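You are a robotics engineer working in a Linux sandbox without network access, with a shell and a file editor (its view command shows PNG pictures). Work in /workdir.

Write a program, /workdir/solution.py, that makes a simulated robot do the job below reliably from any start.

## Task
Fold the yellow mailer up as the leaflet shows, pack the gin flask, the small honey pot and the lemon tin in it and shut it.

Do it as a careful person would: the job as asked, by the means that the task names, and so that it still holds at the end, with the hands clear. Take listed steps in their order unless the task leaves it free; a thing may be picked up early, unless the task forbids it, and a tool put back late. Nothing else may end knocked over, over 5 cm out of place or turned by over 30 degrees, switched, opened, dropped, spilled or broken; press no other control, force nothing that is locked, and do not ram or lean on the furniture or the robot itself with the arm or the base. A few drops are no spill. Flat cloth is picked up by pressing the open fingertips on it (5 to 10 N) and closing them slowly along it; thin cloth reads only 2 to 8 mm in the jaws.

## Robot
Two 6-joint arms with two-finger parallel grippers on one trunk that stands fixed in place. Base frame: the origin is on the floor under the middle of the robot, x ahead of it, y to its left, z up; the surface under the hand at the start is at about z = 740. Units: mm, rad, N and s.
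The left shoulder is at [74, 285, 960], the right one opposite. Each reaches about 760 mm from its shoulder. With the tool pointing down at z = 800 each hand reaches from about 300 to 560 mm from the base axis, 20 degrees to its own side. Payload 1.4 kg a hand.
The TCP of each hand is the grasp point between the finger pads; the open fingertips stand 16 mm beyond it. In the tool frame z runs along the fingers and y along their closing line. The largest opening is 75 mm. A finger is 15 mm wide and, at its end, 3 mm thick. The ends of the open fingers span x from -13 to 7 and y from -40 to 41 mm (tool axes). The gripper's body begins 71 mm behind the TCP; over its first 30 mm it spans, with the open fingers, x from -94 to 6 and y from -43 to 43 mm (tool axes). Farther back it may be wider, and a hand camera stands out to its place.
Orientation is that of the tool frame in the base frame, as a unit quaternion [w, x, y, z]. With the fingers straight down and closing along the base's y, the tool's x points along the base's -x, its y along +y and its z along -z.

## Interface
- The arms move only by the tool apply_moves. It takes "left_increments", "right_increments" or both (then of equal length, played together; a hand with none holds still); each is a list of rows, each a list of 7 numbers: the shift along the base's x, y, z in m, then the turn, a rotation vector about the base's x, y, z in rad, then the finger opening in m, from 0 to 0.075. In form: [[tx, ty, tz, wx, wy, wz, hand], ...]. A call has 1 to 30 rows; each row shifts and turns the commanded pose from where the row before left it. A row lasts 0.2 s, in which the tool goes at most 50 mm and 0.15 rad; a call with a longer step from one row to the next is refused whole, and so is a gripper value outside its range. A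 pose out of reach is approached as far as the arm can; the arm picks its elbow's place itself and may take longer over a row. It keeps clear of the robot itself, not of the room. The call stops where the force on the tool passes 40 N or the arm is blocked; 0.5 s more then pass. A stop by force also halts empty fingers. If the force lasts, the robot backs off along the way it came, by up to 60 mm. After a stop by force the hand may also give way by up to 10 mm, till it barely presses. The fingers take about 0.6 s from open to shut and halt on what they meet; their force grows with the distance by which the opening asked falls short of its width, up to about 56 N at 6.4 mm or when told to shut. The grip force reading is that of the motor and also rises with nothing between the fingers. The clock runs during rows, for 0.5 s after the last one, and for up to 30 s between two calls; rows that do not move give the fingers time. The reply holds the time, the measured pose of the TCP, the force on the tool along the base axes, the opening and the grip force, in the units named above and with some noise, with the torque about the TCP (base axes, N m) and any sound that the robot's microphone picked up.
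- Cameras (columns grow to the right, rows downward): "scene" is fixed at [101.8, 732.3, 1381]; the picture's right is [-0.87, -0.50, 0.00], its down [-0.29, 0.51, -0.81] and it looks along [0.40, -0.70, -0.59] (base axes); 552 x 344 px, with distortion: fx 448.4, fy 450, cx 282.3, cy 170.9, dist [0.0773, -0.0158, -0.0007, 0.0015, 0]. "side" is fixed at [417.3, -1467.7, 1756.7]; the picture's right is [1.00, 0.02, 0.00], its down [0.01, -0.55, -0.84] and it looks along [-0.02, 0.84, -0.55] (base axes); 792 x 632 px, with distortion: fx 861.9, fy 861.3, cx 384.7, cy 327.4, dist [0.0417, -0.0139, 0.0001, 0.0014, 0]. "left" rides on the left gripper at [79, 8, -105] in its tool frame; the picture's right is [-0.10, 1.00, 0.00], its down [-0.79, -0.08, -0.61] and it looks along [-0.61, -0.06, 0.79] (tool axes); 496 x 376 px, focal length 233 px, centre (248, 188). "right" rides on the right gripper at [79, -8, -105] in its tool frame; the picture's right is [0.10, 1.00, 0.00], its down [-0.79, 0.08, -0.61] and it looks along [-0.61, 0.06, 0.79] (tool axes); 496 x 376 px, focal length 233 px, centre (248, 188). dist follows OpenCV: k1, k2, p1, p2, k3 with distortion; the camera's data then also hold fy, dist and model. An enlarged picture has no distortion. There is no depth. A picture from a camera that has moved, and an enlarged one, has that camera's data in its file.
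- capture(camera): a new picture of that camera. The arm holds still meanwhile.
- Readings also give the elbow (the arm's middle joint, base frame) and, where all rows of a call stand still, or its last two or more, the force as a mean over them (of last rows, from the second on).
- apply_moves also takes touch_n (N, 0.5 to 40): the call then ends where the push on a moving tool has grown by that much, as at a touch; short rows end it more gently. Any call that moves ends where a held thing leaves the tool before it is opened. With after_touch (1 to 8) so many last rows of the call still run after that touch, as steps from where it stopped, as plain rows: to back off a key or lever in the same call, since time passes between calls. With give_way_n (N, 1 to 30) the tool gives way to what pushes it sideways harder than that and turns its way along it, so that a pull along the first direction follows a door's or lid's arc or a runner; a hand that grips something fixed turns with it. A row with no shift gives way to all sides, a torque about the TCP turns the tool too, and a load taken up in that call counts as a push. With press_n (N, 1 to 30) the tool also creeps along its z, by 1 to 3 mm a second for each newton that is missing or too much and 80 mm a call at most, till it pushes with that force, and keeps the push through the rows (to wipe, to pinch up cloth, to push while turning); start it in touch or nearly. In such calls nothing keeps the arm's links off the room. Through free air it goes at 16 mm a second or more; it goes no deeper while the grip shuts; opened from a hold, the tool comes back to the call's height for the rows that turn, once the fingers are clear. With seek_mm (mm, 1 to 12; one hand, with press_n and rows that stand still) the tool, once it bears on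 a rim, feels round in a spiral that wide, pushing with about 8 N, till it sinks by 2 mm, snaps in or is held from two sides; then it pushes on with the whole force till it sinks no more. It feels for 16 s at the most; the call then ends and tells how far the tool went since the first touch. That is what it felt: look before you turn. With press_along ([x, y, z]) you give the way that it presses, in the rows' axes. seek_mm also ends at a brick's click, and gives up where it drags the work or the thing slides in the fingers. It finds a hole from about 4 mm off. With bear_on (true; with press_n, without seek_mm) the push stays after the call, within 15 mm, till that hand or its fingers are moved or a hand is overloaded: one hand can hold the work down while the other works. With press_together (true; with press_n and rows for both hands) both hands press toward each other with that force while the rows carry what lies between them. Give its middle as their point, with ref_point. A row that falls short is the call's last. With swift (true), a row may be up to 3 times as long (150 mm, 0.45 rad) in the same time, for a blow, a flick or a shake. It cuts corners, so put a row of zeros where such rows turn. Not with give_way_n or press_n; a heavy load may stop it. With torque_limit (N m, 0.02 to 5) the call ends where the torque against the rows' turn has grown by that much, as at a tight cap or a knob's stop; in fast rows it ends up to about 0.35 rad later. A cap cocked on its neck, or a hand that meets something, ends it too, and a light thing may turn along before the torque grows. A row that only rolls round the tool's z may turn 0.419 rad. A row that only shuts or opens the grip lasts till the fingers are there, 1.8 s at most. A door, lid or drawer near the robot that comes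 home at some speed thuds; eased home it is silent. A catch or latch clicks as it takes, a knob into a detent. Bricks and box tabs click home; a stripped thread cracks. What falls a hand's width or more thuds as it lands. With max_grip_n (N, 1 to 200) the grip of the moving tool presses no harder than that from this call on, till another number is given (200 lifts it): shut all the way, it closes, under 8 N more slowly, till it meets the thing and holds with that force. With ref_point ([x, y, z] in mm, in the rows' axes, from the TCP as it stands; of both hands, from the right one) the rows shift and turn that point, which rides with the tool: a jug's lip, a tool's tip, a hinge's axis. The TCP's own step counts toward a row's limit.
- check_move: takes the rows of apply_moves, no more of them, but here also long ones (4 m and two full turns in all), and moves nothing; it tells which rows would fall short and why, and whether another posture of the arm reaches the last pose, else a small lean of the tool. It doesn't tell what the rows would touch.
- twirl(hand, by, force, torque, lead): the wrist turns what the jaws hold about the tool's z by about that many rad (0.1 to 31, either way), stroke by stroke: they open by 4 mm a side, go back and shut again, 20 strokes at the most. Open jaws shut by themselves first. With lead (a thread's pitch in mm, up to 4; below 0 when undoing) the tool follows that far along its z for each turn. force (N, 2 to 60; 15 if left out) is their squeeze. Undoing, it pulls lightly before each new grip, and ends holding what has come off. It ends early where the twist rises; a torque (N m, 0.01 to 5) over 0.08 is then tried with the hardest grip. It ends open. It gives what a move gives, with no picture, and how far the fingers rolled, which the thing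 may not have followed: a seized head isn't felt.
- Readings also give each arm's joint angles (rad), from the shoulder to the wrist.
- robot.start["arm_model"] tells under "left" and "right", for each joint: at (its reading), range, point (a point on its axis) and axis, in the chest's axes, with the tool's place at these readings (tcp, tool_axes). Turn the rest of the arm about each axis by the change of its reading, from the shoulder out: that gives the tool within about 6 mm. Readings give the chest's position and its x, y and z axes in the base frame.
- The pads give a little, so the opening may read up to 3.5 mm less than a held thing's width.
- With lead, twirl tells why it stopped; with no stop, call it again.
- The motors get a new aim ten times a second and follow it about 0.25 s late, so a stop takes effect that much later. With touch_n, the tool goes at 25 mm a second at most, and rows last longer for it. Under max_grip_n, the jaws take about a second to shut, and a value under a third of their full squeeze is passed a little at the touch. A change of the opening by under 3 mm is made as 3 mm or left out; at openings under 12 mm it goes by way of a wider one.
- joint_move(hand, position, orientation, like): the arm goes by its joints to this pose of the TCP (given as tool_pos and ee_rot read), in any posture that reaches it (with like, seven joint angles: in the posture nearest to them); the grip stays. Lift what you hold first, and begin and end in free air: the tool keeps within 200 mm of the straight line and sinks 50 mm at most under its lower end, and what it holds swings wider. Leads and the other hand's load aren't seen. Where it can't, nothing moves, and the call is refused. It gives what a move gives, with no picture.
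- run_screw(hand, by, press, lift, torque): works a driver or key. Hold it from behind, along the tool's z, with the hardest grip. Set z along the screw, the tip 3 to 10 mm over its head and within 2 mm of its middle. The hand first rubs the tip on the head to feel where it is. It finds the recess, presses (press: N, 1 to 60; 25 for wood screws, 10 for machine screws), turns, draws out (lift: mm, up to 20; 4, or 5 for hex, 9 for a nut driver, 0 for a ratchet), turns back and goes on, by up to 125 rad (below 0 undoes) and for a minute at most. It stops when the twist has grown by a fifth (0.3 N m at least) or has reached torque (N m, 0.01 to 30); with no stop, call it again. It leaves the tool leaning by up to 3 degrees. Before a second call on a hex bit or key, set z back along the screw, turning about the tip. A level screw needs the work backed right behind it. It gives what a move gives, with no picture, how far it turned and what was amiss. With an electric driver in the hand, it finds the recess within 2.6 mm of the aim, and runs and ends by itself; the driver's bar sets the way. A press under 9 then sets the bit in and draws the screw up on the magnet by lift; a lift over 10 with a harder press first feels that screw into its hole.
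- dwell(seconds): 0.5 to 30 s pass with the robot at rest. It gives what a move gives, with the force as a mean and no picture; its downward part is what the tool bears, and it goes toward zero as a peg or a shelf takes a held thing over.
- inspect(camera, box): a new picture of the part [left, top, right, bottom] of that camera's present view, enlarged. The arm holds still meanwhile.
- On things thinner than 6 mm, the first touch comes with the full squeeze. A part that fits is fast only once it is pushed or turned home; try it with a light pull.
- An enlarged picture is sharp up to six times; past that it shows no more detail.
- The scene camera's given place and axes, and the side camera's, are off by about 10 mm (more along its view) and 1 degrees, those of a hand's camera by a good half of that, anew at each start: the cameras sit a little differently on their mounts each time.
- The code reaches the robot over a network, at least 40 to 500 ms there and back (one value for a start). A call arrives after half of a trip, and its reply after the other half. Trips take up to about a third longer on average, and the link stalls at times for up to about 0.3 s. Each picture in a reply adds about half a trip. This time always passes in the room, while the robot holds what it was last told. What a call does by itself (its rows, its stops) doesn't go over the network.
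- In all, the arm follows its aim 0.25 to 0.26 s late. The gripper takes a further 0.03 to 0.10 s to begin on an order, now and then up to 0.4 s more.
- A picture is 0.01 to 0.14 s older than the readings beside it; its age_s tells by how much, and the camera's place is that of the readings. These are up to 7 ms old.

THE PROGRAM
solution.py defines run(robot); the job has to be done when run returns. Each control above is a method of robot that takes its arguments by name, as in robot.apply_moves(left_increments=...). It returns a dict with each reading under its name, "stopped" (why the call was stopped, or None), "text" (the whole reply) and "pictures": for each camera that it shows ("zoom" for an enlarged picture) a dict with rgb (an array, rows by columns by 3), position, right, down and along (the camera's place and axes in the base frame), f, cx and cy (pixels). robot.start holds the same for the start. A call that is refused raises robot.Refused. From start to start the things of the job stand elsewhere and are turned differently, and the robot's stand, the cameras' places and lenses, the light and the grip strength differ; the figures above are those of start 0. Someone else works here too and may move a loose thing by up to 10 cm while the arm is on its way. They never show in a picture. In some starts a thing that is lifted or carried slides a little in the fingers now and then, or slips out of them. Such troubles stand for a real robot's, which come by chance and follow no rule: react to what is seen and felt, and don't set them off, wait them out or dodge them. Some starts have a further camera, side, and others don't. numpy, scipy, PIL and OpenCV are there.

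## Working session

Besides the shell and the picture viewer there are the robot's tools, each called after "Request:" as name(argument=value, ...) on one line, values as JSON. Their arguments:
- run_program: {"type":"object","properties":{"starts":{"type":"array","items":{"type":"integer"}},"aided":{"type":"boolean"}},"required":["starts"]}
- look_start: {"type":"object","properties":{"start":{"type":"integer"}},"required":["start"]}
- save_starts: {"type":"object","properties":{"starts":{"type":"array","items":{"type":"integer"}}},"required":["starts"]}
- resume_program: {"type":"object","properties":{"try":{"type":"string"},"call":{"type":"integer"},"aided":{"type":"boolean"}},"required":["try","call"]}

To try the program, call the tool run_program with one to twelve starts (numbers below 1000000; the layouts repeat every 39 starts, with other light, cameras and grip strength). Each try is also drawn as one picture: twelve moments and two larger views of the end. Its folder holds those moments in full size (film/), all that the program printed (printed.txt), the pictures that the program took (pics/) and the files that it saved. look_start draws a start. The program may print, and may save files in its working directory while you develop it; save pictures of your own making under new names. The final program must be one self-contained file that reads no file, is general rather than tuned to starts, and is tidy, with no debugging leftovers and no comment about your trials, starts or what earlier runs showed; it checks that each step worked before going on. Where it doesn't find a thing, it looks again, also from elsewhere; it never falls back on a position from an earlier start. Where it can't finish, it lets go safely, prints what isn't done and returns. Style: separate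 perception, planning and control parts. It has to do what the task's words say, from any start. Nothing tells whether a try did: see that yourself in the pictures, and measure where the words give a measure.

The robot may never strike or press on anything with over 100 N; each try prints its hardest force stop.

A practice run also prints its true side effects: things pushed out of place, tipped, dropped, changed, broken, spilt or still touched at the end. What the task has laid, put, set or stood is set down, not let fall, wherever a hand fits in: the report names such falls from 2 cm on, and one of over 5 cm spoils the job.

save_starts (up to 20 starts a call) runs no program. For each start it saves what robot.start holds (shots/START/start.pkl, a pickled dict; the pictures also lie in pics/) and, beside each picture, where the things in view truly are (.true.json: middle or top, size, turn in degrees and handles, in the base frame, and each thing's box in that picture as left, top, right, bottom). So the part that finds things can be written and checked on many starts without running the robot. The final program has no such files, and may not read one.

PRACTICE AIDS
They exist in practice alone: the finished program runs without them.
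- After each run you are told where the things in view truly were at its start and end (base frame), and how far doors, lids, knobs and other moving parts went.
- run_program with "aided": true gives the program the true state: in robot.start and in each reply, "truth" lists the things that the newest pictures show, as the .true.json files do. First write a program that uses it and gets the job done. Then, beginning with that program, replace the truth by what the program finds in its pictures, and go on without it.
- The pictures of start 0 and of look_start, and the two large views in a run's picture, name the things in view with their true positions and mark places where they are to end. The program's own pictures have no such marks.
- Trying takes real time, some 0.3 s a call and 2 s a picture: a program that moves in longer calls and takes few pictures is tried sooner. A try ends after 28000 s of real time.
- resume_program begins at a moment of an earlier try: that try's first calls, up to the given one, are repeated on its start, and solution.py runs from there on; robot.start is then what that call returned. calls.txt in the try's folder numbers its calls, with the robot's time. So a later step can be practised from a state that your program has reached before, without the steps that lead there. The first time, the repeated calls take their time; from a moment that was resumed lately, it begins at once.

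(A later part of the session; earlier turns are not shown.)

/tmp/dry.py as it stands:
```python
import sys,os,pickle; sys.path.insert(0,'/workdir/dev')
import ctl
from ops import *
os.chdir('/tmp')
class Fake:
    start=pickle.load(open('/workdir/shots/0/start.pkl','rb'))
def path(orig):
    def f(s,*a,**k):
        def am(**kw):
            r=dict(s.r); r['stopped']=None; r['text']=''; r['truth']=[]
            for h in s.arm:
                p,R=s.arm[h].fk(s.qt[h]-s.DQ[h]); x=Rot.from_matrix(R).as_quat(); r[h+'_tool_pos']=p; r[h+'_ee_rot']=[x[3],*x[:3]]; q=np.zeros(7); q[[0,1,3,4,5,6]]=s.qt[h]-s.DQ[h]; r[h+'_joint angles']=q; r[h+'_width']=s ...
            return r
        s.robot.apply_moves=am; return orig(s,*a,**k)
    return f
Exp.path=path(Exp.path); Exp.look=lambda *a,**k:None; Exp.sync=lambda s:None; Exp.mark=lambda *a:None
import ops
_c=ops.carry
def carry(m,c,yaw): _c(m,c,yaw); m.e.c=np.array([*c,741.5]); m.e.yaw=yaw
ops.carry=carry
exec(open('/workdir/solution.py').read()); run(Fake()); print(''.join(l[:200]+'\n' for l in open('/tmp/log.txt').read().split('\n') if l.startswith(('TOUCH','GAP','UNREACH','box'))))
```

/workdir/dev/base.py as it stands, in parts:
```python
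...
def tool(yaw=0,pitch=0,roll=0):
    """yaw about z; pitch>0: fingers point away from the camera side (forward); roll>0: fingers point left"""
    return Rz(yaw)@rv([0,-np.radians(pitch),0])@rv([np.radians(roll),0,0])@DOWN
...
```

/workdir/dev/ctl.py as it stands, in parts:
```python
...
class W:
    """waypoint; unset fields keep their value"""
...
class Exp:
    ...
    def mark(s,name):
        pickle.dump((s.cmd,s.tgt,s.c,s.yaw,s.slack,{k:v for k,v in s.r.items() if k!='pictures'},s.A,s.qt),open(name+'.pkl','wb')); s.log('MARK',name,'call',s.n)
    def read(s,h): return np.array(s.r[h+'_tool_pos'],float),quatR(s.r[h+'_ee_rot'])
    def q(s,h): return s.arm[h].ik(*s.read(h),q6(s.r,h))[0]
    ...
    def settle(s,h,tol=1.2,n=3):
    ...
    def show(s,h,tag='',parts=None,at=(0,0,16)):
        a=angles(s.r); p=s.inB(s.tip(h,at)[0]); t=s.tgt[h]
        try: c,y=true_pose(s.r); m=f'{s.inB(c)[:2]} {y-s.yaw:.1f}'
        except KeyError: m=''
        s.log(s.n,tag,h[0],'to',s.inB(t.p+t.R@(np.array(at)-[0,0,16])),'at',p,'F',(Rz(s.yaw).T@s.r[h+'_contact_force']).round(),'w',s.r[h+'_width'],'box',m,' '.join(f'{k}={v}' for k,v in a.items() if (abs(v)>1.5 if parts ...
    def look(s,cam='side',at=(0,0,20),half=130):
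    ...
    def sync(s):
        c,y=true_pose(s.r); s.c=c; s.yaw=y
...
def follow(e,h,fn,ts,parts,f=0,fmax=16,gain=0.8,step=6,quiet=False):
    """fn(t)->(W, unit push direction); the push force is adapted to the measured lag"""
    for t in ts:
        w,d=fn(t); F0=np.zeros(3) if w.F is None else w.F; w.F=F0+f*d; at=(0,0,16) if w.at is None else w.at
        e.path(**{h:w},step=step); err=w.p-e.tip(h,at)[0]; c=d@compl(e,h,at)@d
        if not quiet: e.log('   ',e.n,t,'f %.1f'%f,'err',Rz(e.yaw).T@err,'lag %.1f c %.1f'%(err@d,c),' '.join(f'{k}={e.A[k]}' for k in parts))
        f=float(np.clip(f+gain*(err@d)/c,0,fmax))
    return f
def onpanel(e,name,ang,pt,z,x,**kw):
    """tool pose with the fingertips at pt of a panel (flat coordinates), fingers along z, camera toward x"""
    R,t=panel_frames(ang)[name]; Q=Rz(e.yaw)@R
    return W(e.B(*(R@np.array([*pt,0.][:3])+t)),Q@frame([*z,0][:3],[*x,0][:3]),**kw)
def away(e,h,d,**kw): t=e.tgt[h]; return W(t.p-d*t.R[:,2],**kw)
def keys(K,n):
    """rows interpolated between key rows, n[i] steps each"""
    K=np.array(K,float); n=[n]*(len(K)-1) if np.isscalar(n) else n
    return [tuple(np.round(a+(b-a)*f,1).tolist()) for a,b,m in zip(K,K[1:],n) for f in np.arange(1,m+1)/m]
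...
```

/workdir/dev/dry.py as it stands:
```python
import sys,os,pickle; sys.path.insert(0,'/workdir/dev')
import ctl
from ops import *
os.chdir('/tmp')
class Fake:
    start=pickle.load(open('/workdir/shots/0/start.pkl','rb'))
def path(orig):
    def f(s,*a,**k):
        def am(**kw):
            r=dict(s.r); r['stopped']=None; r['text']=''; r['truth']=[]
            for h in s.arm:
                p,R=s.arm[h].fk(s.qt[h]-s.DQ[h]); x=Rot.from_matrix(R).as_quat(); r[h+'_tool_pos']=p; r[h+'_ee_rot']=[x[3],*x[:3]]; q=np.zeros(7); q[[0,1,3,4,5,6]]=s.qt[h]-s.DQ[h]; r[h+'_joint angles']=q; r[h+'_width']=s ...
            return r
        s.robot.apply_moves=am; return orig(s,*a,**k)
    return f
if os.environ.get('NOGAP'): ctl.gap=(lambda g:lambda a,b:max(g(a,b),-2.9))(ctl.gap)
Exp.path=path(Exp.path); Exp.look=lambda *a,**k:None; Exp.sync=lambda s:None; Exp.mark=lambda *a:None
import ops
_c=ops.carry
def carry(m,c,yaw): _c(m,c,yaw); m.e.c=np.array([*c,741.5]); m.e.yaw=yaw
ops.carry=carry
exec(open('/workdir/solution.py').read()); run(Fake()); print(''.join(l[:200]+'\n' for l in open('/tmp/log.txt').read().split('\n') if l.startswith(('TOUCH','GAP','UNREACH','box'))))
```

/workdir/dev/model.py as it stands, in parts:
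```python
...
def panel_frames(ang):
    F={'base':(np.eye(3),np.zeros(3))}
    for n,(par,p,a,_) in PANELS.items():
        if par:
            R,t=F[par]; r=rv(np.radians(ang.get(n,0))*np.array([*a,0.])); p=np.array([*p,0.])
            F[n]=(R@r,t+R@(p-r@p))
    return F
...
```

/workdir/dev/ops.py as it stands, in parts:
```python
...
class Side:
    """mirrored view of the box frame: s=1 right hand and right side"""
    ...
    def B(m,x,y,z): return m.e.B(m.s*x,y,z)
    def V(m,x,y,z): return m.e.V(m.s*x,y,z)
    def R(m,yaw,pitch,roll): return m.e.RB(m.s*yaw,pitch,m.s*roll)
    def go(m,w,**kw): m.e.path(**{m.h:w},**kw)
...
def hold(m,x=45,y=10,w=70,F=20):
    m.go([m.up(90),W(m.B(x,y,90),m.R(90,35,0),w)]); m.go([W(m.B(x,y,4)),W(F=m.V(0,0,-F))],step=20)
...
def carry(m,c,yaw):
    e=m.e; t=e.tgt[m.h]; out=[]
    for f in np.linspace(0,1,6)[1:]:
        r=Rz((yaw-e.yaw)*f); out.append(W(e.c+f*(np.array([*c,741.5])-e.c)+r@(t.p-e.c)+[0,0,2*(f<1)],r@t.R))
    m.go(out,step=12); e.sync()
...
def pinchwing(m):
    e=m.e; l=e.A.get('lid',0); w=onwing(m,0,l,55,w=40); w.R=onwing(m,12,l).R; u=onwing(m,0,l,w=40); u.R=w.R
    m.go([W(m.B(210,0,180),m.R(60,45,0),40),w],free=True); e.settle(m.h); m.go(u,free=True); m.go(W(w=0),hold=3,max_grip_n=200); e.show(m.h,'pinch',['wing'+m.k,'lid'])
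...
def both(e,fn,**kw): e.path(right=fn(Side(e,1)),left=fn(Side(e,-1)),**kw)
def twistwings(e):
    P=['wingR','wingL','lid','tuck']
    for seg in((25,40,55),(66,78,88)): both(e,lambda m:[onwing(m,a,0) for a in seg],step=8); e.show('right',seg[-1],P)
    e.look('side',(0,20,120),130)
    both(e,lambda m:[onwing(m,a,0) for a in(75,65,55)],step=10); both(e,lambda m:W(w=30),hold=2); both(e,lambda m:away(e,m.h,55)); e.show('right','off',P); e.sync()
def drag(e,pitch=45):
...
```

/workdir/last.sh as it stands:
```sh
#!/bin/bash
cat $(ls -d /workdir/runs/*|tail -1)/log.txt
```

```bash
cd /workdir; ./last.sh
```

```text
  settle [4.0, 1.9, 2.2] 4.9
6 pinch l to [-100.    54.7  122. ] at [-100.7   50.8  116.8] F [-1. -2.  1.] w 2.1 box [0. 0.] 0.2 wingL=12.2 lid=-0.6
  settle [0.4] 0.4
7 at r to [ 25.   55.4 194. ] at [ 25.   55.2 193.7] F [-2. -1.  2.] w 49.7 box [0. 0.] 0.2 tuck=-0.0 lid=-0.6 back=89.7 [l wingL/f1:3,14=-1]
8 pinch r to [ 25.   43.7 191.8] at [ 23.7  48.  193.4] F [-3.  5.  2.] w 2.1 box [1. 4.] 0.4 tuck=21.4 lid=0.4 back=89.9 [l wingL/f-1:-15,14=-3]
9 45 r to [ 25.   38.5 185.8] at [ 25.5  40.3 188.2] F [-2.  4.  4.] w 2.1 box [1. 4.] 0.2 tuck=42.4 lid=-0.9 back=89.9 [l wingL/f-1:3,14=-3]
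10 70 r to [ 25.   45.1 176.8] at [ 25.8  46.5 179.1] F [1. 1. 5.] w 2.1 box [1. 4.] 0.5 tuck=67.3 lid=-5.3 back=88.9 [l wingL/f-1:3,14=-3]
11 100 r to [ 25.   55.4 161.9] at [ 26.2  56.3 165.2] F [2. 1. 5.] w 2.1 box [-0.  4.] 0.2 tuck=96.5 lid=-9.4 back=88.7 [l wingL/f-1:3,35=-2]
15 off r to [ 40.4  -9.7 199.5] at [ 39.8  -9.5 199.7] F [ 1.  2. -0.] w 49.9 box [-0.  3.] 1.0 tuck=48.4 lid=0.8 back=89.9 [l wingL/f-1:-15,14=-1]
MARK tuck call 16
  settle [3.2, 2.8, 2.1] 0.7
22 pinch r to [100.  53. 122.] at [100.1  53.1 122.5] F [1. 0. 3.] w 2.1 box [-0.  2.] 1.1 wingR=13.0 lid=0.8 [l wingL/f1:3,28=-1]
23 55 r to [ 92.3  39.3 122. ] at [ 94.7  40.7 123.9] F [-0.  4. -2.] w 2.1 box [1. 3.] 0.8 wingL=53.7 wingR=55.4 lid=0.2 tuck=48.4
24 88 r to [ 82.6  36.  122. ] at [ 83.1  36.9 124.5] F [ 7. -2.  1.] w 2.1 box [-2.  3.] -0.2 wingL=88.3 wingR=86.9 lid=0.2 tuck=48.4
28 off r to [120.2  -0.5 147.8] at [117.9   1.  150.6] F [-3.  4. -1.] w 29.9 box [-2.  2.] 0.0 wingR=42.9 wingL=43.8 tuck=48.3
MARK wings call 28
  settle [1.6, 0.6] 0.6
  settle [1.4, 1.0] 1.0
33 (98, 10, 3) r to [ 79.    9.4 127.3] at [ 70.8   8.2 133. ] F [ 0.  5. -0.] w 0.0 box [-1. -1.] 0.5 wingR=109.1 wingL=105.5 tuck=48.3 lid=0.3
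33 (98, 10, 3) l to [-79.    9.4 127.3] at [-72.6  11.3 133.9] F [-1.  5.  1.] w 0.0 box [-1. -1.] 0.5 wingR=109.1 wingL=105.5 tuck=48.3 lid=0.3
34 (98, 30, 3, 1.5, 1.5) r to [ 79.  -11.6 107.9] at [ 67.8 -19.9 114.2] F [1. 3. 1.] w 0.0 box [ 0. -1.] 0.3 wingL=55.9 wingR=56.9 tuck=48.1 lid=-0.4
34 (98, 30, 3, 1.5, 1.5) l to [-79.  -11.6 107.9] at [-69.  -15.5 116.9] F [-1.  0.  2.] w 0.0 box [ 0. -1.] 0.3 wingL=55.9 wingR=56.9 tuck=48.1 lid=-0.4
35 (98, 50, 3, 1.5, 1.5) r to [ 79.  -24.7  82.4] at [ 68.  -33.3  84.7] F [1. 2. 2.] w 0.0 box [ 0. -1.] 0.3 wingL=55.3 wingR=56.9
35 (98, 50, 3, 1.5, 1.5) l to [-79.  -24.7  82.4] at [-68.6 -34.   82.4] F [-1.  0.  3.] w 0.0 box [ 0. -1.] 0.3 wingL=55.3 wingR=56.9
36 (98, 60, 3, 1.5, 1.5) r to [ 79.  -27.8  68.4] at [ 68.9 -36.2  70.9] F [1. 3. 1.] w 0.0 box [ 0. -1.] 0.3 wingL=55.3 wingR=56.9
36 (98, 60, 3, 1.5, 1.5) l to [-79.  -27.8  68.4] at [-69.9 -36.2  69.1] F [-0.  0.  4.] w 0.0 box [ 0. -1.] 0.3 wingL=55.3 wingR=56.9
MARK dragged call 37
38 off r to [112.  -27.8  68.3] at [113.  -28.1  69.5] F [-2.  4. -3.] w 0.0 box [ 0. -1.] 0.3 wingL=55.3 wingR=56.9 lid=-0.4
39 off r to [302.2 -62.2 188.5] at [302.6 -64.4 188.4] F [ 0. -5. -4.] w 0.0 box [ 0. -1.] 0.3 wingL=55.3 wingR=56.9 tuck=48.1
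MARK down call 40
```

View /workdir/v/a.png

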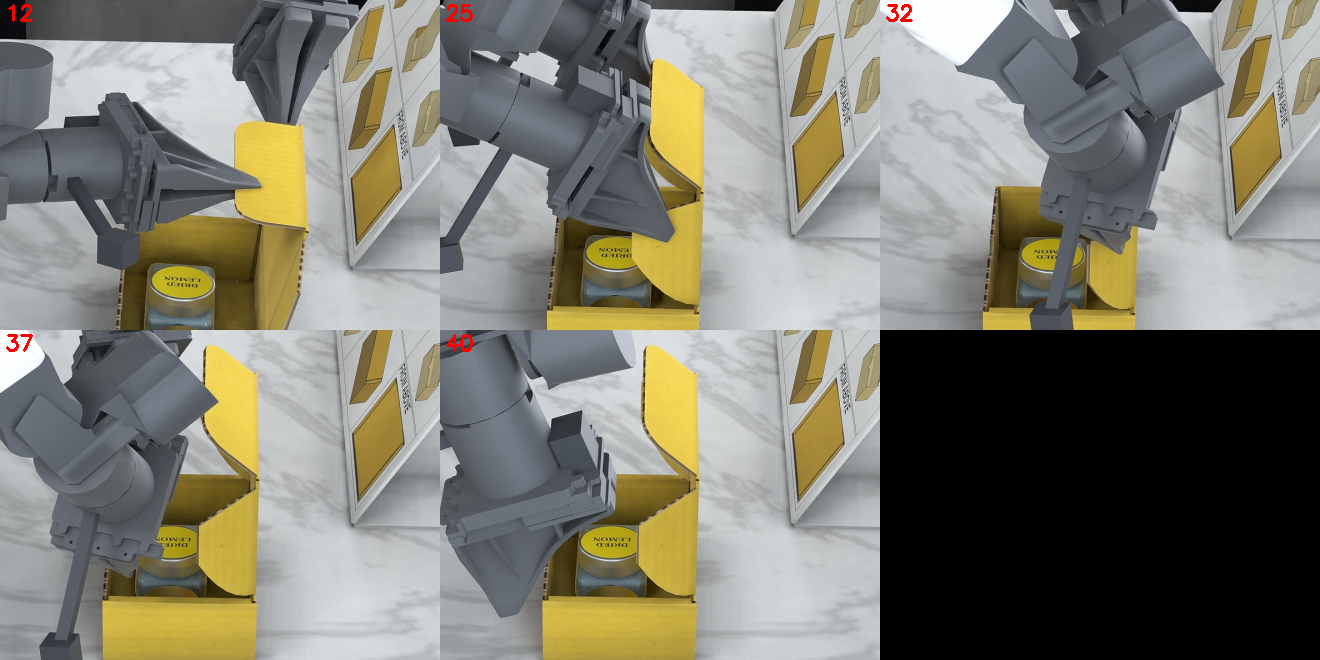

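```bash
cd /workdir
cat >> dev/ops.py <<'E'
def sandwich(m,a,lid,p=72,r=34,l=66,w=None,back=4,**kw):
    """front fingertip on the wing's outer face at angle a, rear finger behind the lid"""
    p=np.radians(p); s=m.s; t=np.radians(a); x=82+r*np.cos(t)+1.5*np.sin(t); f=r*np.sin(t)-1.5*np.cos(t)+3*max(0,-np.cos(t))
    return onpanel(m.e,'lid',{'back':90,'lid':lid},(s*x,112+l,(f-back)/2),(-s*np.sin(p),-np.cos(p)),(s*np.cos(p),-np.sin(p)),w=f+back if w is None else w,**kw)
def overfold(e,top=65):
    P=['wingR','wingL','lid','tuck']
    def start(m,d): w=sandwich(m,65,0,back=12); w.p=w.p+m.V(d,0,0); return w
    both(e,lambda m:[W(m.B(190,-10,160),m.R(50,55,0),44),start(m,50)],free=True); e.settle('right'); e.settle('left'); e.look('side',(0,20,120),130)
    for seg in([65,80,95],[110,125,140],[155,170]):
        both(e,lambda m:[sandwich(m,a,0,back=np.interp(a,[65,110],[12,3])) for a in seg],step=8,hold=1); e.show('right',seg[-1],P)
    both(e,lambda m:W(w=0),hold=3); e.show('right','shut',P); e.look('side',(0,20,120),130)
    for seg in([10,20,30],np.linspace(40,top,3)): both(e,lambda m:[sandwich(m,170,a,w=0) for a in seg],step=10); e.show('right',seg[-1],P)
    e.look('side',(0,20,100),130)
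    both(e,lambda m:[sandwich(m,170,a,w=0) for a in(50,40,30,25)],step=10)
    def out(m): w=sandwich(m,75,25,back=8); w.p=w.p+m.V(45,0,0); return w
    both(e,lambda m:[sandwich(m,a,25,back=6) for a in(150,130,110,90)]+[out(m)],step=10); e.show('right','off',P)
    both(e,lambda m:W(np.array([330,-m.s*300,930.]),tool(0,20,0)),free=True); e.show('right','off',P); e.look('side',(0,20,80),130); e.sync()
E
cat > solution.py <<'E'
import sys; sys.path.insert(0,'/workdir/dev')
from ops import *
@guard
def run(robot):
    e=Exp(robot,'084_start0/wings'); R=Side(e,1); L=Side(e,-1)
    overfold(e); e.mark('down')
E
python dev/dry.py
```

```text
ERR unreachable
UNREACH left [-48.8  -3.7  89.3] 0.03469448814584723 [ 19.9  42.7 153.1 -88.   36.3 -72.8] [('overfold', 180), ('both', 153), ('f', 14)]
```

```bash
cd /workdir; cat > /tmp/t.py <<'E'
import sys,os; sys.path.insert(0,'/workdir/dev'); os.chdir('/tmp')
from ops import *
class F: start=pickle.load(open('/workdir/shots/0/start.pkl','rb'))
e=Exp(F(),'084_start0/wings')
for cx in(390,430,470):
  e.c=np.array([cx,0,741.5]); e.yaw=-90
  for p in(50,60,66,72,80):
    out=[]
    for s in(1,-1):
        m=Side(e,s); q=e.qt[m.h]; last=None
        for lid in range(0,91,5):
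            w=sandwich(m,170,lid,p=p,w=0); q,err=e.arm[m.h].ik(w.p-16*w.R[:,2],w.R,q)
            if err>1e-3 or np.abs(q[3])>np.radians(85): break
            last=lid; qq=q
        out.append((last,np.degrees(qq).round()))
    print(cx,p,out)
E
python /tmp/t.py
```

```text
390 50 [(60, array([ 36.,  33., 159., -82.,  73., -72.])), (60, array([ 36.,  33., 159., -82.,  73., -72.]))]
390 60 [(55, array([ 27.,  31., 157., -77.,  55., -71.])), (55, array([ 27.,  31., 157., -78.,  55., -71.]))]
390 66 [(55, array([ 24.,  35., 155., -81.,  45., -71.])), (55, array([ 24.,  35., 155., -81.,  45., -71.]))]
390 72 [(55, array([ 20.,  39., 153., -85.,  36., -70.])), (55, array([ 20.,  39., 153., -85.,  36., -70.]))]
390 80 [(50, array([ 16.,  41., 148., -84.,  25., -65.])), (50, array([ 16.,  41., 148., -84.,  25., -65.]))]
430 50 [(60, array([ 31.,  33., 152., -75.,  68., -74.])), (60, array([ 31.,  33., 152., -75.,  68., -74.]))]
430 60 [(60, array([ 24.,  38., 150., -79.,  52., -75.])), (60, array([ 24.,  38., 150., -79.,  52., -75.]))]
430 66 [(60, array([ 21.,  41., 148., -81.,  43., -75.])), (60, array([ 21.,  41., 148., -81.,  43., -75.]))]
430 72 [(60, array([ 18.,  44., 145., -83.,  35., -74.])), (60, array([ 18.,  44., 145., -83.,  35., -74.]))]
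430 80 [(55, array([ 14.,  45., 140., -81.,  23., -69.])), (55, array([ 15.,  45., 140., -81.,  23., -69.]))]
470 50 [(65, array([ 28.,  41., 144., -78.,  66., -78.])), (65, array([ 28.,  41., 144., -78.,  66., -78.]))]
470 60 [(65, array([ 22.,  44., 142., -80.,  51., -78.])), (65, array([ 22.,  44., 142., -80.,  51., -78.]))]
470 66 [(65, array([ 19.,  46., 140., -81.,  42., -78.])), (65, array([ 19.,  46., 140., -81.,  42., -78.]))]
470 72 [(65, array([ 16.,  49., 137., -82.,  33., -78.])), (65, array([ 16.,  49., 137., -82.,  33., -78.]))]
470 80 [(65, array([ 13.,  53., 131., -83.,  23., -75.])), (65, array([ 13.,  53., 132., -84.,  23., -75.]))]
```

```bash
cd /workdir; sed -i 's/def overfold(e,top=65)/def overfold(e,top=54)/; s/for a in(50,40,30,25)/for a in(42,30,20)/; s/sandwich(m,75,25,back=8)/sandwich(m,75,20,back=8)/; s/sandwich(m,a,25,back=6)/sandwich(m,a,20,back=6)/' dev/ops.py; python dev/dry.py
```

```text
(no output)
```

Request:
resume_program(try="084_start0", call=326, aided=true)

```text
start 0: the program ran to its end; ended at 648 s after 20 calls; force stops 0; side effects: none; picture: runs/085_start0/film.png
truly, at the start (base frame, mm): yellow mailer middle [398.0, -63.0, 741.0], turned -98.0 degrees; gin flask middle [425.0, 259.0, 751.0], turned 180.0 degrees; yellow mailer inside top [402.0, -63.0, 743.0], turned -98.0 degrees; small honey pot middle [303.0, -439.0, 756.0], turned 156.0 degrees; lemon tin middle [421.0, -387.0, 749.0], turned 136.0 degrees; yellow mailer left front ear middle [334.0, 62.0, 741.0], turned to -0.0 degrees (shut 90.0, open 0.0); yellow mailer front wall middle [317.0, -50.0, 741.0], turned to 0.0 degrees (shut 90.0, open 0.0); yellow mailer left outer wall middle [416.0, 59.0, 741.0], turned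 to -0.0 degrees (shut 90.0, open 0.0); yellow mailer left wall top middle [421.0, 91.0, 741.0], turned to 0.0 degrees (shut 90.0, open 0.0); yellow mailer right inner wall middle [371.0, -247.0, 741.0], turned to 0.0 degrees (shut 90.0, open 0.0); yellow mailer right wall top middle [376.0, -216.0, 741.0], turned to 0.0 degrees (shut 90.0, open 0.0); yellow mailer right front ear middle [301.0, -163.0, 741.0], turned to -0.0 degrees (shut 90.0, open 0.0); yellow mailer right outer wall middle [381.0, -184.0, 741.0], turned to -0.0 degrees (shut 90.0, open 0.0); yellow mailer left inner wall middle [426.0, 122.0, 741.0], turned to 0.0 degrees (shut 90.0, open 0.0); yellow mailer left back ear middle [496.0, 38.0, 741.0], turned to 0.0 degrees (shut 90.0, open 0.0); yellow mailer right back ear middle [463.0, -187.0, 741.0], turned to 0.0 degrees (shut 90.0, open 0.0)
truly, at the end (base frame, mm): yellow mailer middle [354.0, -7.0, 742.0], turned -93.0 degrees; gin flask middle [347.0, 13.0, 754.0], turned 177.0 degrees; yellow mailer inside top [358.0, -7.0, 743.0], turned -93.0 degrees; small honey pot middle [344.0, -62.0, 760.0], turned -164.0 degrees; lemon tin middle [348.0, 7.0, 775.0], turned 178.0 degrees; yellow mailer right lid wing middle [377.0, -107.0, 848.0], turned to 39.3 degrees (shut 90.0, open 0.0); yellow mailer left lid wing middle [386.0, 89.0, 848.0], turned to 42.1 degrees (shut 90.0, open 0.0); yellow mailer right wall top middle [349.0, -97.0, 799.0], turned to 95.0 degrees (shut 90.0, open 0.0); yellow mailer right outer wall middle [349.0, -101.0, 771.0], turned to 89.5 degrees (shut 90.0, open 0.0); yellow mailer left wall top middle [358.0, 83.0, 799.0], turned to 95.0 degrees (shut 90.0, open 0.0); yellow mailer right inner wall middle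 [349.0, -94.0, 770.0], turned to 84.3 degrees (shut 90.0, open 0.0); yellow mailer left outer wall middle [358.0, 86.0, 771.0], turned to 89.5 degrees (shut 90.0, open 0.0); yellow mailer left inner wall middle [358.0, 79.0, 770.0], turned to 84.3 degrees (shut 90.0, open 0.0); yellow mailer left back ear middle [388.0, 81.0, 769.0], turned to 89.5 degrees (shut 90.0, open 0.0); yellow mailer tuck flap middle [362.0, -8.0, 914.0], turned to 47.7 degrees (shut 90.0, open 0.0); yellow mailer lid middle [395.0, -9.0, 851.0], turned to 11.2 degrees (shut 90.0, open 0.0)
truly, parts that move: yellow mailer left front ear turns from 90 (shut) to 0 (open) degrees: -0 at the start, -0 to 89.5 on the way, 89.4 at the end; yellow mailer front wall turns from 90 (shut) to 0 (open) degrees: 0 at the start, 0 to 89.4 on the way, 89.4 at the end; yellow mailer left outer wall turns from 90 (shut) to 0 (open) degrees: -0 at the start, -0 to 89.6 on the way, 89.5 at the end; yellow mailer left wall top turns from 90 (shut) to 0 (open) degrees: 0 at the start, 0 to 95.8 on the way, 95 at the end; yellow mailer right inner wall turns from 90 (shut) to 0 (open) degrees: 0 at the start, 0 to 87.7 on the way, 84.3 at the end; yellow mailer right wall top turns from 90 (shut) to 0 (open) degrees: 0 at the start, 0 to 95.3 on the way, 95 at the end; yellow mailer right front ear turns from 90 (shut) to 0 (open) degrees: -0 at the start, -0 to -0 on the way, -0 at the end; yellow mailer right outer wall turns from 90 (shut) to 0 (open) degrees: -0 at the start, -0 to 89.5 on the way, 89.5 at the end
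```

```bash
cd /workdir; ./last.sh
```

```text
  settle [1.7, 3.3, 2.9] 2.5
  settle [4.4, 2.0, 2.2] 1.7
9 95 r to [ 80.5  39.9 124. ] at [ 82.3  43.3 123.1] F [ 2.  5. -2.] w 40.9 box [  0.1 -25. ] -0.7 wingR=43.1 wingL=46.5 lid=4.6 tuck=48.2
10 140 r to [ 56.9  42.8 124. ] at [ 58.1  42.2 123.6] F [ 1. -1. -0.] w 28.1 box [  8.1 -30. ] -2.2 wingL=43.8 wingR=42.9 lid=2.1 tuck=48.1
11 170 r to [ 48.8  50.3 124. ] at [ 49.4  48.3 123.7] F [ 1. -4.  2.] w 13.1 box [  8.1 -30. ] -2.2 wingL=43.8 wingR=42.9 lid=1.5 tuck=48.1
12 shut r to [ 48.8  50.3 124. ] at [ 48.6  50.3 123.9] F [ 2. -2.  1.] w 0.0 box [  8.1 -30. ] -2.2 wingL=43.8 lid=1.5 wingR=42.9 tuck=48.1
14 30 r to [ 48.8  18.3 113.6] at [ 48.3  25.7 121.2] F [1. 2. 4.] w 0.0 box [ 10.1 -33. ] -3.6 wingL=43.6 lid=15.0 wingR=42.8 tuck=47.8
15 54.0 r to [48.8 -1.3 94.2] at [ 46.7  18.8 138.8] F [ 4.  2. 12.] w 0.0 box [ 10.1 -33. ] -3.6 wingL=42.0 lid=27.6 wingR=41.0 tuck=53.0
18 off r to [137.2  19.9 115.8] at [137.   18.2 115. ] F [-2. -4.  2.] w 39.1 box [  9.1 -39. ] -2.7 wingR=39.3 wingL=42.1 lid=11.2 tuck=47.7
19 off r to [302.2 -62.2 188.5] at [301.8 -65.1 186.1] F [-0. -6. -4.] w 39.1 box [  9.1 -39. ] -2.7 wingR=39.3 wingL=42.1 tuck=47.7 lid=11.2
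MARK down call 20
```

View /workdir/v/a.png

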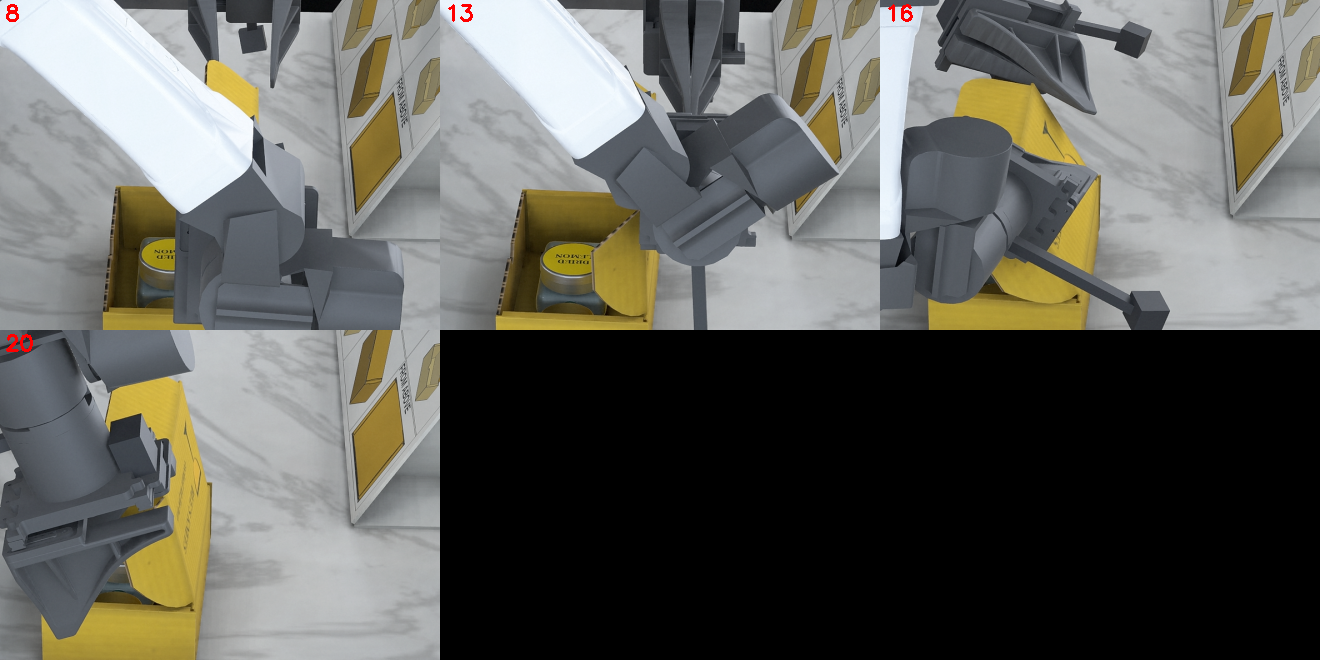

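```bash
cd /workdir
python - <<'E'
s=open('/workdir/dev/ops.py').read()
s=s.replace("both(e,lambda m:W(w=30),hold=2); both(e,lambda m:away(e,m.h,55)); e.show('right','off',P); e.sync()","e.sync()")
s+='''
def squeeze(m):
    e=m.e; P=['wingR','wingL','lid','tuck']
    m.go(W(w=26),hold=2); m.go(away(e,m.h,45)); e.show(m.h,'free',P)
    w=sandwich(m,40,0,back=12); w.p=w.p+m.V(38,0,0)
    m.go([w,sandwich(m,30,0,back=12)],free=True); e.settle(m.h)
    for seg in([45,60,75,90],[105,120,135],[150,165]):
        m.go([sandwich(m,a,0,back=np.interp(a,[65,110],[12,3])) for a in seg],step=8,hold=1); e.show(m.h,seg[-1],P)
    m.go(W(w=0),hold=3); e.show(m.h,'shut',P); e.look('side',(0,20,120),130)
def bendlid(e,top=54):
    P=['wingR','wingL','lid','tuck']
    for seg in([10,20,30],np.linspace(40,top,3)): both(e,lambda m:[sandwich(m,170,a,w=0) for a in seg],step=10); e.show('right',seg[-1],P)
    e.look('side',(0,20,100),130)
    both(e,lambda m:[sandwich(m,170,a,w=0) for a in(42,30,20)],step=10)
    def out(m): w=sandwich(m,75,20,back=8); w.p=w.p+m.V(45,0,0); return w
    both(e,lambda m:[sandwich(m,a,20,back=6) for a in(150,130,110,90)]+[out(m)],step=10); e.show('right','off',P)
    both(e,lambda m:W(np.array([330,-m.s*300,930.]),tool(0,20,0)),free=True); e.show('right','off',P); e.look('side',(0,20,80),130); e.sync()
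'''
open('/workdir/dev/ops.py','w').write(s)
E
cat > solution.py <<'E'
import sys; sys.path.insert(0,'/workdir/dev')
from ops import *
@guard
def run(robot):
    e=Exp(robot,'084_start0/tuck'); R=Side(e,1); L=Side(e,-1)
    pinchwing(R); twistwings(e); squeeze(R); squeeze(L); e.mark('sandwich'); bendlid(e); e.mark('down')
E
python dev/dry.py
```

```text
(no output)
```

Request:
resume_program(try="084_start0", call=314, aided=true)

```text
start 0: the program ran to its end; ended at 661 s after 38 calls; force stops 0; side effects: none; picture: runs/086_start0/film.png
truly, at the start (base frame, mm): yellow mailer middle [398.0, -63.0, 741.0], turned -98.0 degrees; gin flask middle [425.0, 259.0, 751.0], turned 180.0 degrees; yellow mailer inside top [402.0, -63.0, 743.0], turned -98.0 degrees; small honey pot middle [303.0, -439.0, 756.0], turned 156.0 degrees; lemon tin middle [421.0, -387.0, 749.0], turned 136.0 degrees; yellow mailer left front ear middle [334.0, 62.0, 741.0], turned to -0.0 degrees (shut 90.0, open 0.0); yellow mailer front wall middle [317.0, -50.0, 741.0], turned to 0.0 degrees (shut 90.0, open 0.0); yellow mailer left outer wall middle [416.0, 59.0, 741.0], turned to -0.0 degrees (shut 90.0, open 0.0); yellow mailer left wall top middle [421.0, 91.0, 741.0], turned to 0.0 degrees (shut 90.0, open 0.0); yellow mailer right inner wall middle [371.0, -247.0, 741.0], turned to 0.0 degrees (shut 90.0, open 0.0); yellow mailer right wall top middle [376.0, -216.0, 741.0], turned to 0.0 degrees (shut 90.0, open 0.0); yellow mailer right front ear middle [301.0, -163.0, 741.0], turned to -0.0 degrees (shut 90.0, open 0.0); yellow mailer right outer wall middle [381.0, -184.0, 741.0], turned to -0.0 degrees (shut 90.0, open 0.0); yellow mailer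 left inner wall middle [426.0, 122.0, 741.0], turned to 0.0 degrees (shut 90.0, open 0.0); yellow mailer left back ear middle [496.0, 38.0, 741.0], turned to 0.0 degrees (shut 90.0, open 0.0); yellow mailer right back ear middle [463.0, -187.0, 741.0], turned to 0.0 degrees (shut 90.0, open 0.0)
truly, at the end (base frame, mm): yellow mailer middle [394.0, 6.0, 741.0], turned -92.0 degrees; gin flask middle [388.0, 25.0, 754.0], turned 178.0 degrees; yellow mailer inside top [398.0, 6.0, 743.0], turned -92.0 degrees; small honey pot middle [386.0, -50.0, 759.0], turned -162.0 degrees; lemon tin middle [387.0, 19.0, 775.0], turned 179.0 degrees; yellow mailer left lid wing middle [414.0, 83.0, 843.0], turned to 103.2 degrees (shut 90.0, open 0.0); yellow mailer right lid wing middle [408.0, -72.0, 843.0], turned to 103.5 degrees (shut 90.0, open 0.0); yellow mailer left wall top middle [397.0, 96.0, 800.0], turned to 83.7 degrees (shut 90.0, open 0.0); yellow mailer right wall top middle [391.0, -84.0, 799.0], turned to 91.5 degrees (shut 90.0, open 0.0); yellow mailer left front ear middle [367.0, 97.0, 769.0], turned to 89.5 degrees (shut 90.0, open 0.0); yellow mailer left outer wall middle [397.0, 100.0, 771.0], turned to 89.5 degrees (shut 90.0, open 0.0); yellow mailer right outer wall middle [391.0, -87.0, 771.0], turned to 89.5 degrees (shut 90.0, open 0.0); yellow mailer left inner wall middle [397.0, 92.0, 772.0], turned to 95.6 degrees (shut 90.0, open 0.0); yellow mailer right inner wall middle [391.0, -80.0, 771.0], turned to 87.7 degrees (shut 90.0, open 0.0); yellow mailer left back ear middle [428.0, 95.0, 769.0], turned to 89.5 degrees (shut 90.0, open 0.0); yellow mailer tuck flap middle [392.0, 6.0, 912.0], turned to 37.1 degrees (shut 90.0, open 0.0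)
truly, parts that move: yellow mailer left front ear turns from 90 (shut) to 0 (open) degrees: -0 at the start, -0 to 89.5 on the way, 89.5 at the end; yellow mailer front wall turns from 90 (shut) to 0 (open) degrees: 0 at the start, 0 to 89.4 on the way, 89.4 at the end; yellow mailer left outer wall turns from 90 (shut) to 0 (open) degrees: -0 at the start, -0 to 89.5 on the way, 89.5 at the end; yellow mailer left wall top turns from 90 (shut) to 0 (open) degrees: 0 at the start, 0 to 83.7 on the way, 83.7 at the end; yellow mailer right inner wall turns from 90 (shut) to 0 (open) degrees: 0 at the start, 0 to 87.7 on the way, 87.7 at the end; yellow mailer right wall top turns from 90 (shut) to 0 (open) degrees: 0 at the start, 0 to 91.7 on the way, 91.5 at the end; yellow mailer right front ear turns from 90 (shut) to 0 (open) degrees: -0 at the start, -0 to -0 on the way, -0 at the end; yellow mailer right outer wall turns from 90 (shut) to 0 (open) degrees: -0 at the start, -0 to 89.5 on the way, 89.5 at the end
```

```bash
cd /workdir; ./last.sh | cut -c1-190
```

```text
  settle [3.1, 2.0, 1.7] 2.2
6 pinch r to [100.  53. 122.] at [100.2  50.5 120.3] F [ 1. -2.  2.] w 2.1 box [-1.  1.] 0.2 wingR=11.7 lid=0.6 [l wingL/f1:3,14=-1]
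7 55 r to [ 92.3  39.3 122. ] at [ 95.5  38.1 121.5] F [-1.  1. -1.] w 2.1 box [-0.  1.] -0.2 wingR=54.3 wingL=54.6 lid=0.1 tuck=48.4
8 88 r to [ 82.6  36.  122. ] at [ 84.2  35.8 122.5] F [ 5. -1.  2.] w 2.1 box [-2.  2.] -0.7 wingR=86.3 wingL=88.3 lid=0.3 tuck=48.4
12 free r to [117.    7.  143.1] at [115.8   7.9 146.4] F [-3.  4. -1.] w 26.0 box [0. 0.] 0.0 wingL=56.0 wingR=42.9 lid=0.0 tuck=48.4
  settle [4.7, 1.5, 3.2] 1.0
17 90 r to [ 83.5  40.5 124. ] at [ 88.   43.6 122.7] F [ 2.  4. -2.] w 40.5 box [0. 0.] 0.2 wingL=56.0 wingR=83.4 lid=-0.2 tuck=48.3
18 135 r to [ 59.   41.9 124. ] at [ 62.4  42.1 121.9] F [ 3. -2.  2.] w 30.6 box [-2. -0.] -0.2 wingR=124.1 wingL=56.9 lid=-0.6 tuck=48.3
19 165 r to [ 49.5  48.9 124. ] at [ 54.5  46.5 120.8] F [ 3. -6.  2.] w 16.6 box [-4.  -1.1] -1.1 wingR=151.8 wingL=58.2 lid=-0.8 tuck=48.3
20 shut r to [ 49.5  48.9 124. ] at [ 53.4  48.9 121.1] F [ 3. -4.  1.] w 5.1 box [-5.  -2.1] -2.2 wingR=172.0 wingL=59.0 lid=-1.1 tuck=48.3
23 free l to [-113.2    4.4  143.1] at [-114.6    4.2  141.6] F [ 4.  4. -1.] w 26.0 box [-6.  -2.1] -2.2 wingR=172.0 wingL=44.0 lid=-1.1 tuck=48.3
  settle [2.6, 1.3, 1.1] 1.1
27 90 l to [-83.5  40.5 124. ] at [-88.8  46.5 122.6] F [-3.  5. -1.] w 40.7 box [-6.  -2.1] -2.2 wingR=172.0 wingL=85.9 lid=-1.1 tuck=48.3
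28 135 l to [-59.   41.9 124. ] at [-64.7  43.1 121.9] F [-4. -3.  3.] w 29.9 box [-6.  -2.1] -2.4 wingR=172.0 wingL=129.2 lid=-1.1 tuck=48.3
29 165 l to [-49.5  48.9 124. ] at [-54.6  48.9 120.9] F [-4.  1.  2.] w 16.6 box [-6.  -3.1] -2.1 wingL=157.7 wingR=172.0 lid=-1.0 tuck=48.3
30 shut l to [-49.5  48.9 124. ] at [-53.9  52.5 121.2] F [-2. -3.  0.] w 7.4 box [-6.  -3.1] -1.9 wingR=172.0 wingL=172.0 lid=-0.8 tuck=34.1
MARK sandwich call 31
32 30 r to [ 48.8  18.3 113.6] at [ 54.   18.3 113.1] F [ 5. -0.  4.] w 5.1 box [-5.  -2.1] -1.3 wingR=172.0 wingL=172.0 lid=27.9 tuck=34.1
33 54.0 r to [48.8 -1.3 94.2] at [54.8  1.4 95.3] F [ 5. -1.  7.] w 5.1 box [-3.  3.] -1.1 wingR=172.0 wingL=172.0 lid=53.8
36 off r to [137.2  19.9 115.8] at [137.8  20.6 117. ] F [-2. -3.  1.] w 39.6 box [-4.   1.9] -1.1 wingL=103.2 wingR=103.5 lid=19.2 tuck=37.1
37 off r to [302.8 -57.7 188.5] at [301.6 -60.4 188.9] F [-1. -6. -2.] w 39.6 box [-4.   1.9] -1.1 wingL=103.2 wingR=103.5 tuck=37.1
MARK down call 38
```

View /workdir/v/a.png

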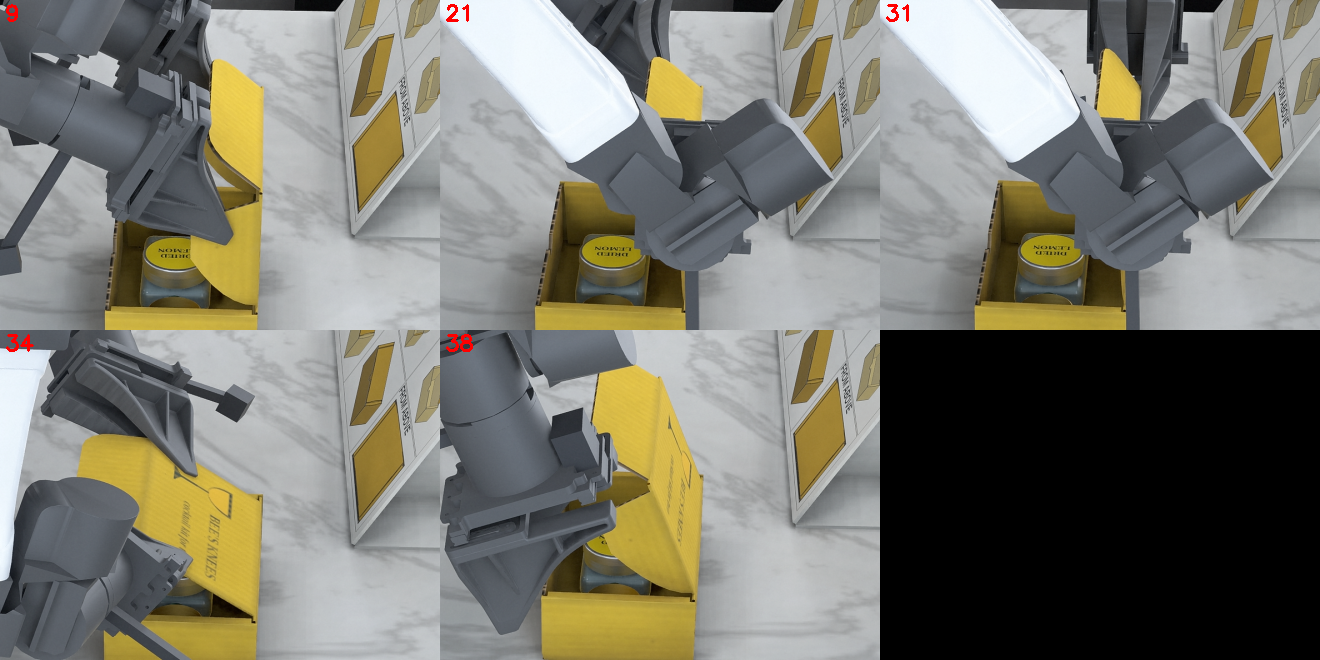

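```bash
cd /workdir
cat > /tmp/t.py <<'E'
import sys,os; sys.path.insert(0,'/workdir/dev'); os.chdir('/tmp')
from ops import *
class F: start=pickle.load(open('/workdir/shots/0/start.pkl','rb'))
e=Exp(F(),'086_start0/sandwich')
m=Side(e,-1)
for cx,cy in((400,0),(450,0),(450,-60),(450,60),(490,0)):
 for yaw in(-120,-105,-90,-75,-60):
  e.c=np.array([cx,cy,741.5]); e.yaw=yaw; out=[]
  for p in(60,72,80):
        q=e.qt[m.h]; last=None
        for lid in range(0,91,2):
            w=sandwich(m,170,lid,p=p,l=60,w=0); q,err=e.arm[m.h].ik(w.p-16*w.R[:,2],w.R,q)
            if err>1e-3 or np.abs(q[3])>np.radians(85): break
            last=lid; qq=q
        out.append(last)
  print(cx,cy,yaw,out,np.degrees(qq).round())
E
python /tmp/t.py
```

```text
Traceback (most recent call last):
  File "/tmp/t.py", line 16, in <module>
    print(cx,cy,yaw,out,np.degrees(qq).round())
                                   ^^
NameError: name 'qq' is not defined. Did you mean: 'q6'?
```

```bash
cd /workdir; sed -i 's/^m=Side(e,-1)/m=Side(e,-1); qq=np.zeros(6)/' /tmp/t.py; python /tmp/t.py
```

```text
400 0 -120 [None, None, None] [0. 0. 0. 0. 0. 0.]
400 0 -105 [68, 72, 78] [ 12.  58. 133. -83.   7. -96.]
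400 0 -90 [58, 56, 52] [ 16.  44. 145. -84.  24. -66.]
400 0 -75 [54, 44, 34] [ 20.  35. 151. -84.  41. -44.]
400 0 -60 [54, 38, 18] [ 24.  29. 156. -84.  57. -24.]
450 0 -120 [None, None, None] [ 24.  29. 156. -84.  57. -24.]
450 0 -105 [74, 80, None] [ 12.  61. 126. -85.  15. -92.]
450 0 -90 [64, 64, 62] [ 14.  51. 135. -84.  23. -73.]
450 0 -75 [60, 52, 44] [ 18.  42. 143. -84.  41. -53.]
450 0 -60 [60, 46, 32] [ 24.  36. 149. -85.  60. -37.]
450 -60 -120 [None, None, None] [ 24.  36. 149. -85.  60. -37.]
450 -60 -105 [74, 78, 80] [ 19.  64. 116. -83.  14. -87.]
450 -60 -90 [68, 64, 62] [ 23.  53. 130. -84.  32. -70.]
450 -60 -75 [64, 56, 48] [ 29.  45. 138. -85.  52. -54.]
450 -60 -60 [68, 52, 38] [ 36.  40. 142. -84.  73. -41.]
450 60 -120 [None, None, None] [ 36.  40. 142. -84.  73. -41.]
450 60 -105 [76, None, None] [  5.  53. 138. -81.  21. -97.]
450 60 -90 [64, 66, 68] [  3.  53. 137. -83.  13. -84.]
450 60 -75 [56, 52, 46] [  8.  41. 147. -84.  31. -58.]
450 60 -60 [54, 42, 30] [ 12.  34. 153. -85.  48. -38.]
490 0 -120 [None, None, None] [ 12.  34. 153. -85.  48. -38.]
490 0 -105 [None, None, None] [ 12.  34. 153. -85.  48. -38.]
490 0 -90 [70, 70, 70] [ 13.  58. 125. -84.  22. -79.]
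490 0 -75 [64, 58, 54] [ 18.  48. 136. -85.  41. -61.]
490 0 -60 [64, 52, 40] [ 24.  41. 142. -84.  60. -45.]
```

```bash
cd /workdir; python - <<'E'
s=open('/workdir/dev/ops.py').read()
s=s.replace("def sandwich(m,a,lid,p=72,r=34,l=66,","def sandwich(m,a,lid,p=78,r=34,l=62,")
s=s.replace("x=82+r*np.cos(t)+1.5*np.sin(t);","x=max(58,82+r*np.cos(t)+1.5*np.sin(t));")
s+='''
def ontuck(m,lid,ph,r=30,off=1.5,pitch=55,**kw):
    Q,t=panel_frames({'back':90,'lid':lid,'tuck':ph})['tuck']
    return W(m.B(*(Q@[4,216.7+r,-off]+t)),m.R(15,pitch,0),0,at=(0,0,16),**kw),m.V(*Q[:,2])
def leave(m,lid):
    w=sandwich(m,75,lid,back=8); w.p=w.p+m.V(45,0,0)
    m.go([sandwich(m,a,lid,back=6) for a in(150,130,110,90)]+[w],step=10)
def shut(e,top=68):
    R=Side(e,1); L=Side(e,-1); P=['wingR','wingL','lid','tuck']
    leave(R,0); R.go(W(R.B(170,-60,190),R.R(30,45,0),0),free=True); e.sync()
    L.go([sandwich(L,170,a,w=0) for a in(10,20,30,40,50)],step=10); e.A['lid']=50; e.sync(); e.show('left',50,P)
    R.go([ontuck(R,50,48,off=45)[0],ontuck(R,50,48,off=12)[0]],free=True); e.settle('right'); e.look('side',(0,0,90),130)
    f=follow(e,'right',lambda k:ontuck(R,50,k[0],pitch=k[1]),keys([(48,55),(120,62)],5),P,0.5)
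    e.look('side',(0,0,90),130); e.mark('folded')
    for lid,ph in((56,118),(62,114),(top,109)):
        w,d=ontuck(R,lid,ph,pitch=62); w.F=d*f; e.path(right=w,left=sandwich(L,170,lid,w=0),step=5); e.show('right',lid,P); e.show('left',lid,P)
    e.look('side',(0,0,70),130)
    R.go(ontuck(R,top,109,off=16,pitch=62,F=(0,0,0))[0],step=6); e.show('right','back',P)
    def on(lid,off,**kw): Q,t=panel_frames({'back':90,'lid':lid})['lid']; return W(R.B(*(Q@[15,200,-off]+t)),R.R(15,35,0),0,**kw)
    R.go([W(R.B(15,-65,125),R.R(15,45,0)),on(top,22),on(top,2,F=(0,0,-2))],step=10); e.show('right','top',P)
    L.go(W(w=11),hold=2); L.go(W(e.tgt['left'].p+L.V(60,0,12)),step=10); e.show('left','out',P); e.look('side',(0,0,70),130); e.mark('in')
    L.go(W(np.array([330,300,930.]),tool(0,20,0)))
    for lid,F in((76,3),(83,4),(90,5),(90,10)): R.go(on(lid,1.5,F=(0,0,-F)),step=5,hold=1); e.show('right',lid,P)
    R.go([on(90,1.5,F=(0,0,0)),on(90,60)],step=10,hold=5); e.show('right','off',P); e.look('side',(0,0,50),130)
'''
open('/workdir/dev/ops.py','w').write(s)
E
cat > solution.py <<'E'
import sys; sys.path.insert(0,'/workdir/dev')
from ops import *
@guard
def run(robot):
    e=Exp(robot,'084_start0/tuck'); R=Side(e,1); L=Side(e,-1)
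    import ops; ops.carry(L,(460,0),-96)
    pinchwing(R); twistwings(e); squeeze(R); squeeze(L); e.mark('sandwich'); shut(e); e.mark('down')
E
python dev/dry.py
```

```text
ERR unreachable
UNREACH left [-147.    49.6  120. ] 0.1274103621017716 [  -1.1   71.3   40.8   88.    13.9 -118. ] [('squeeze', 191), ('go', 9), ('f', 14)]
```

```bash
cd /workdir; python - <<'E'
s=open('/workdir/dev/ops.py').read()
s=s.replace("    L.go([sandwich(L,170,a,w=0) for a in(10,20,30,40,50)],step=10); e.A['lid']=50;","""    c0,y0=e.c.copy(),e.yaw; ws=[]
    for a in(10,20,30,40,50): e.c=c0+(np.array([460,0,741.5])-c0)*a/50; e.yaw=y0+(-96-y0)*a/50; ws.append(sandwich(L,170,a,w=0))
    L.go(ws,step=10); e.A['lid']=50;""")
open('/workdir/dev/ops.py','w').write(s)
E
sed -i '/import ops/d' solution.py; python dev/dry.py
```

```text
(no output)
```

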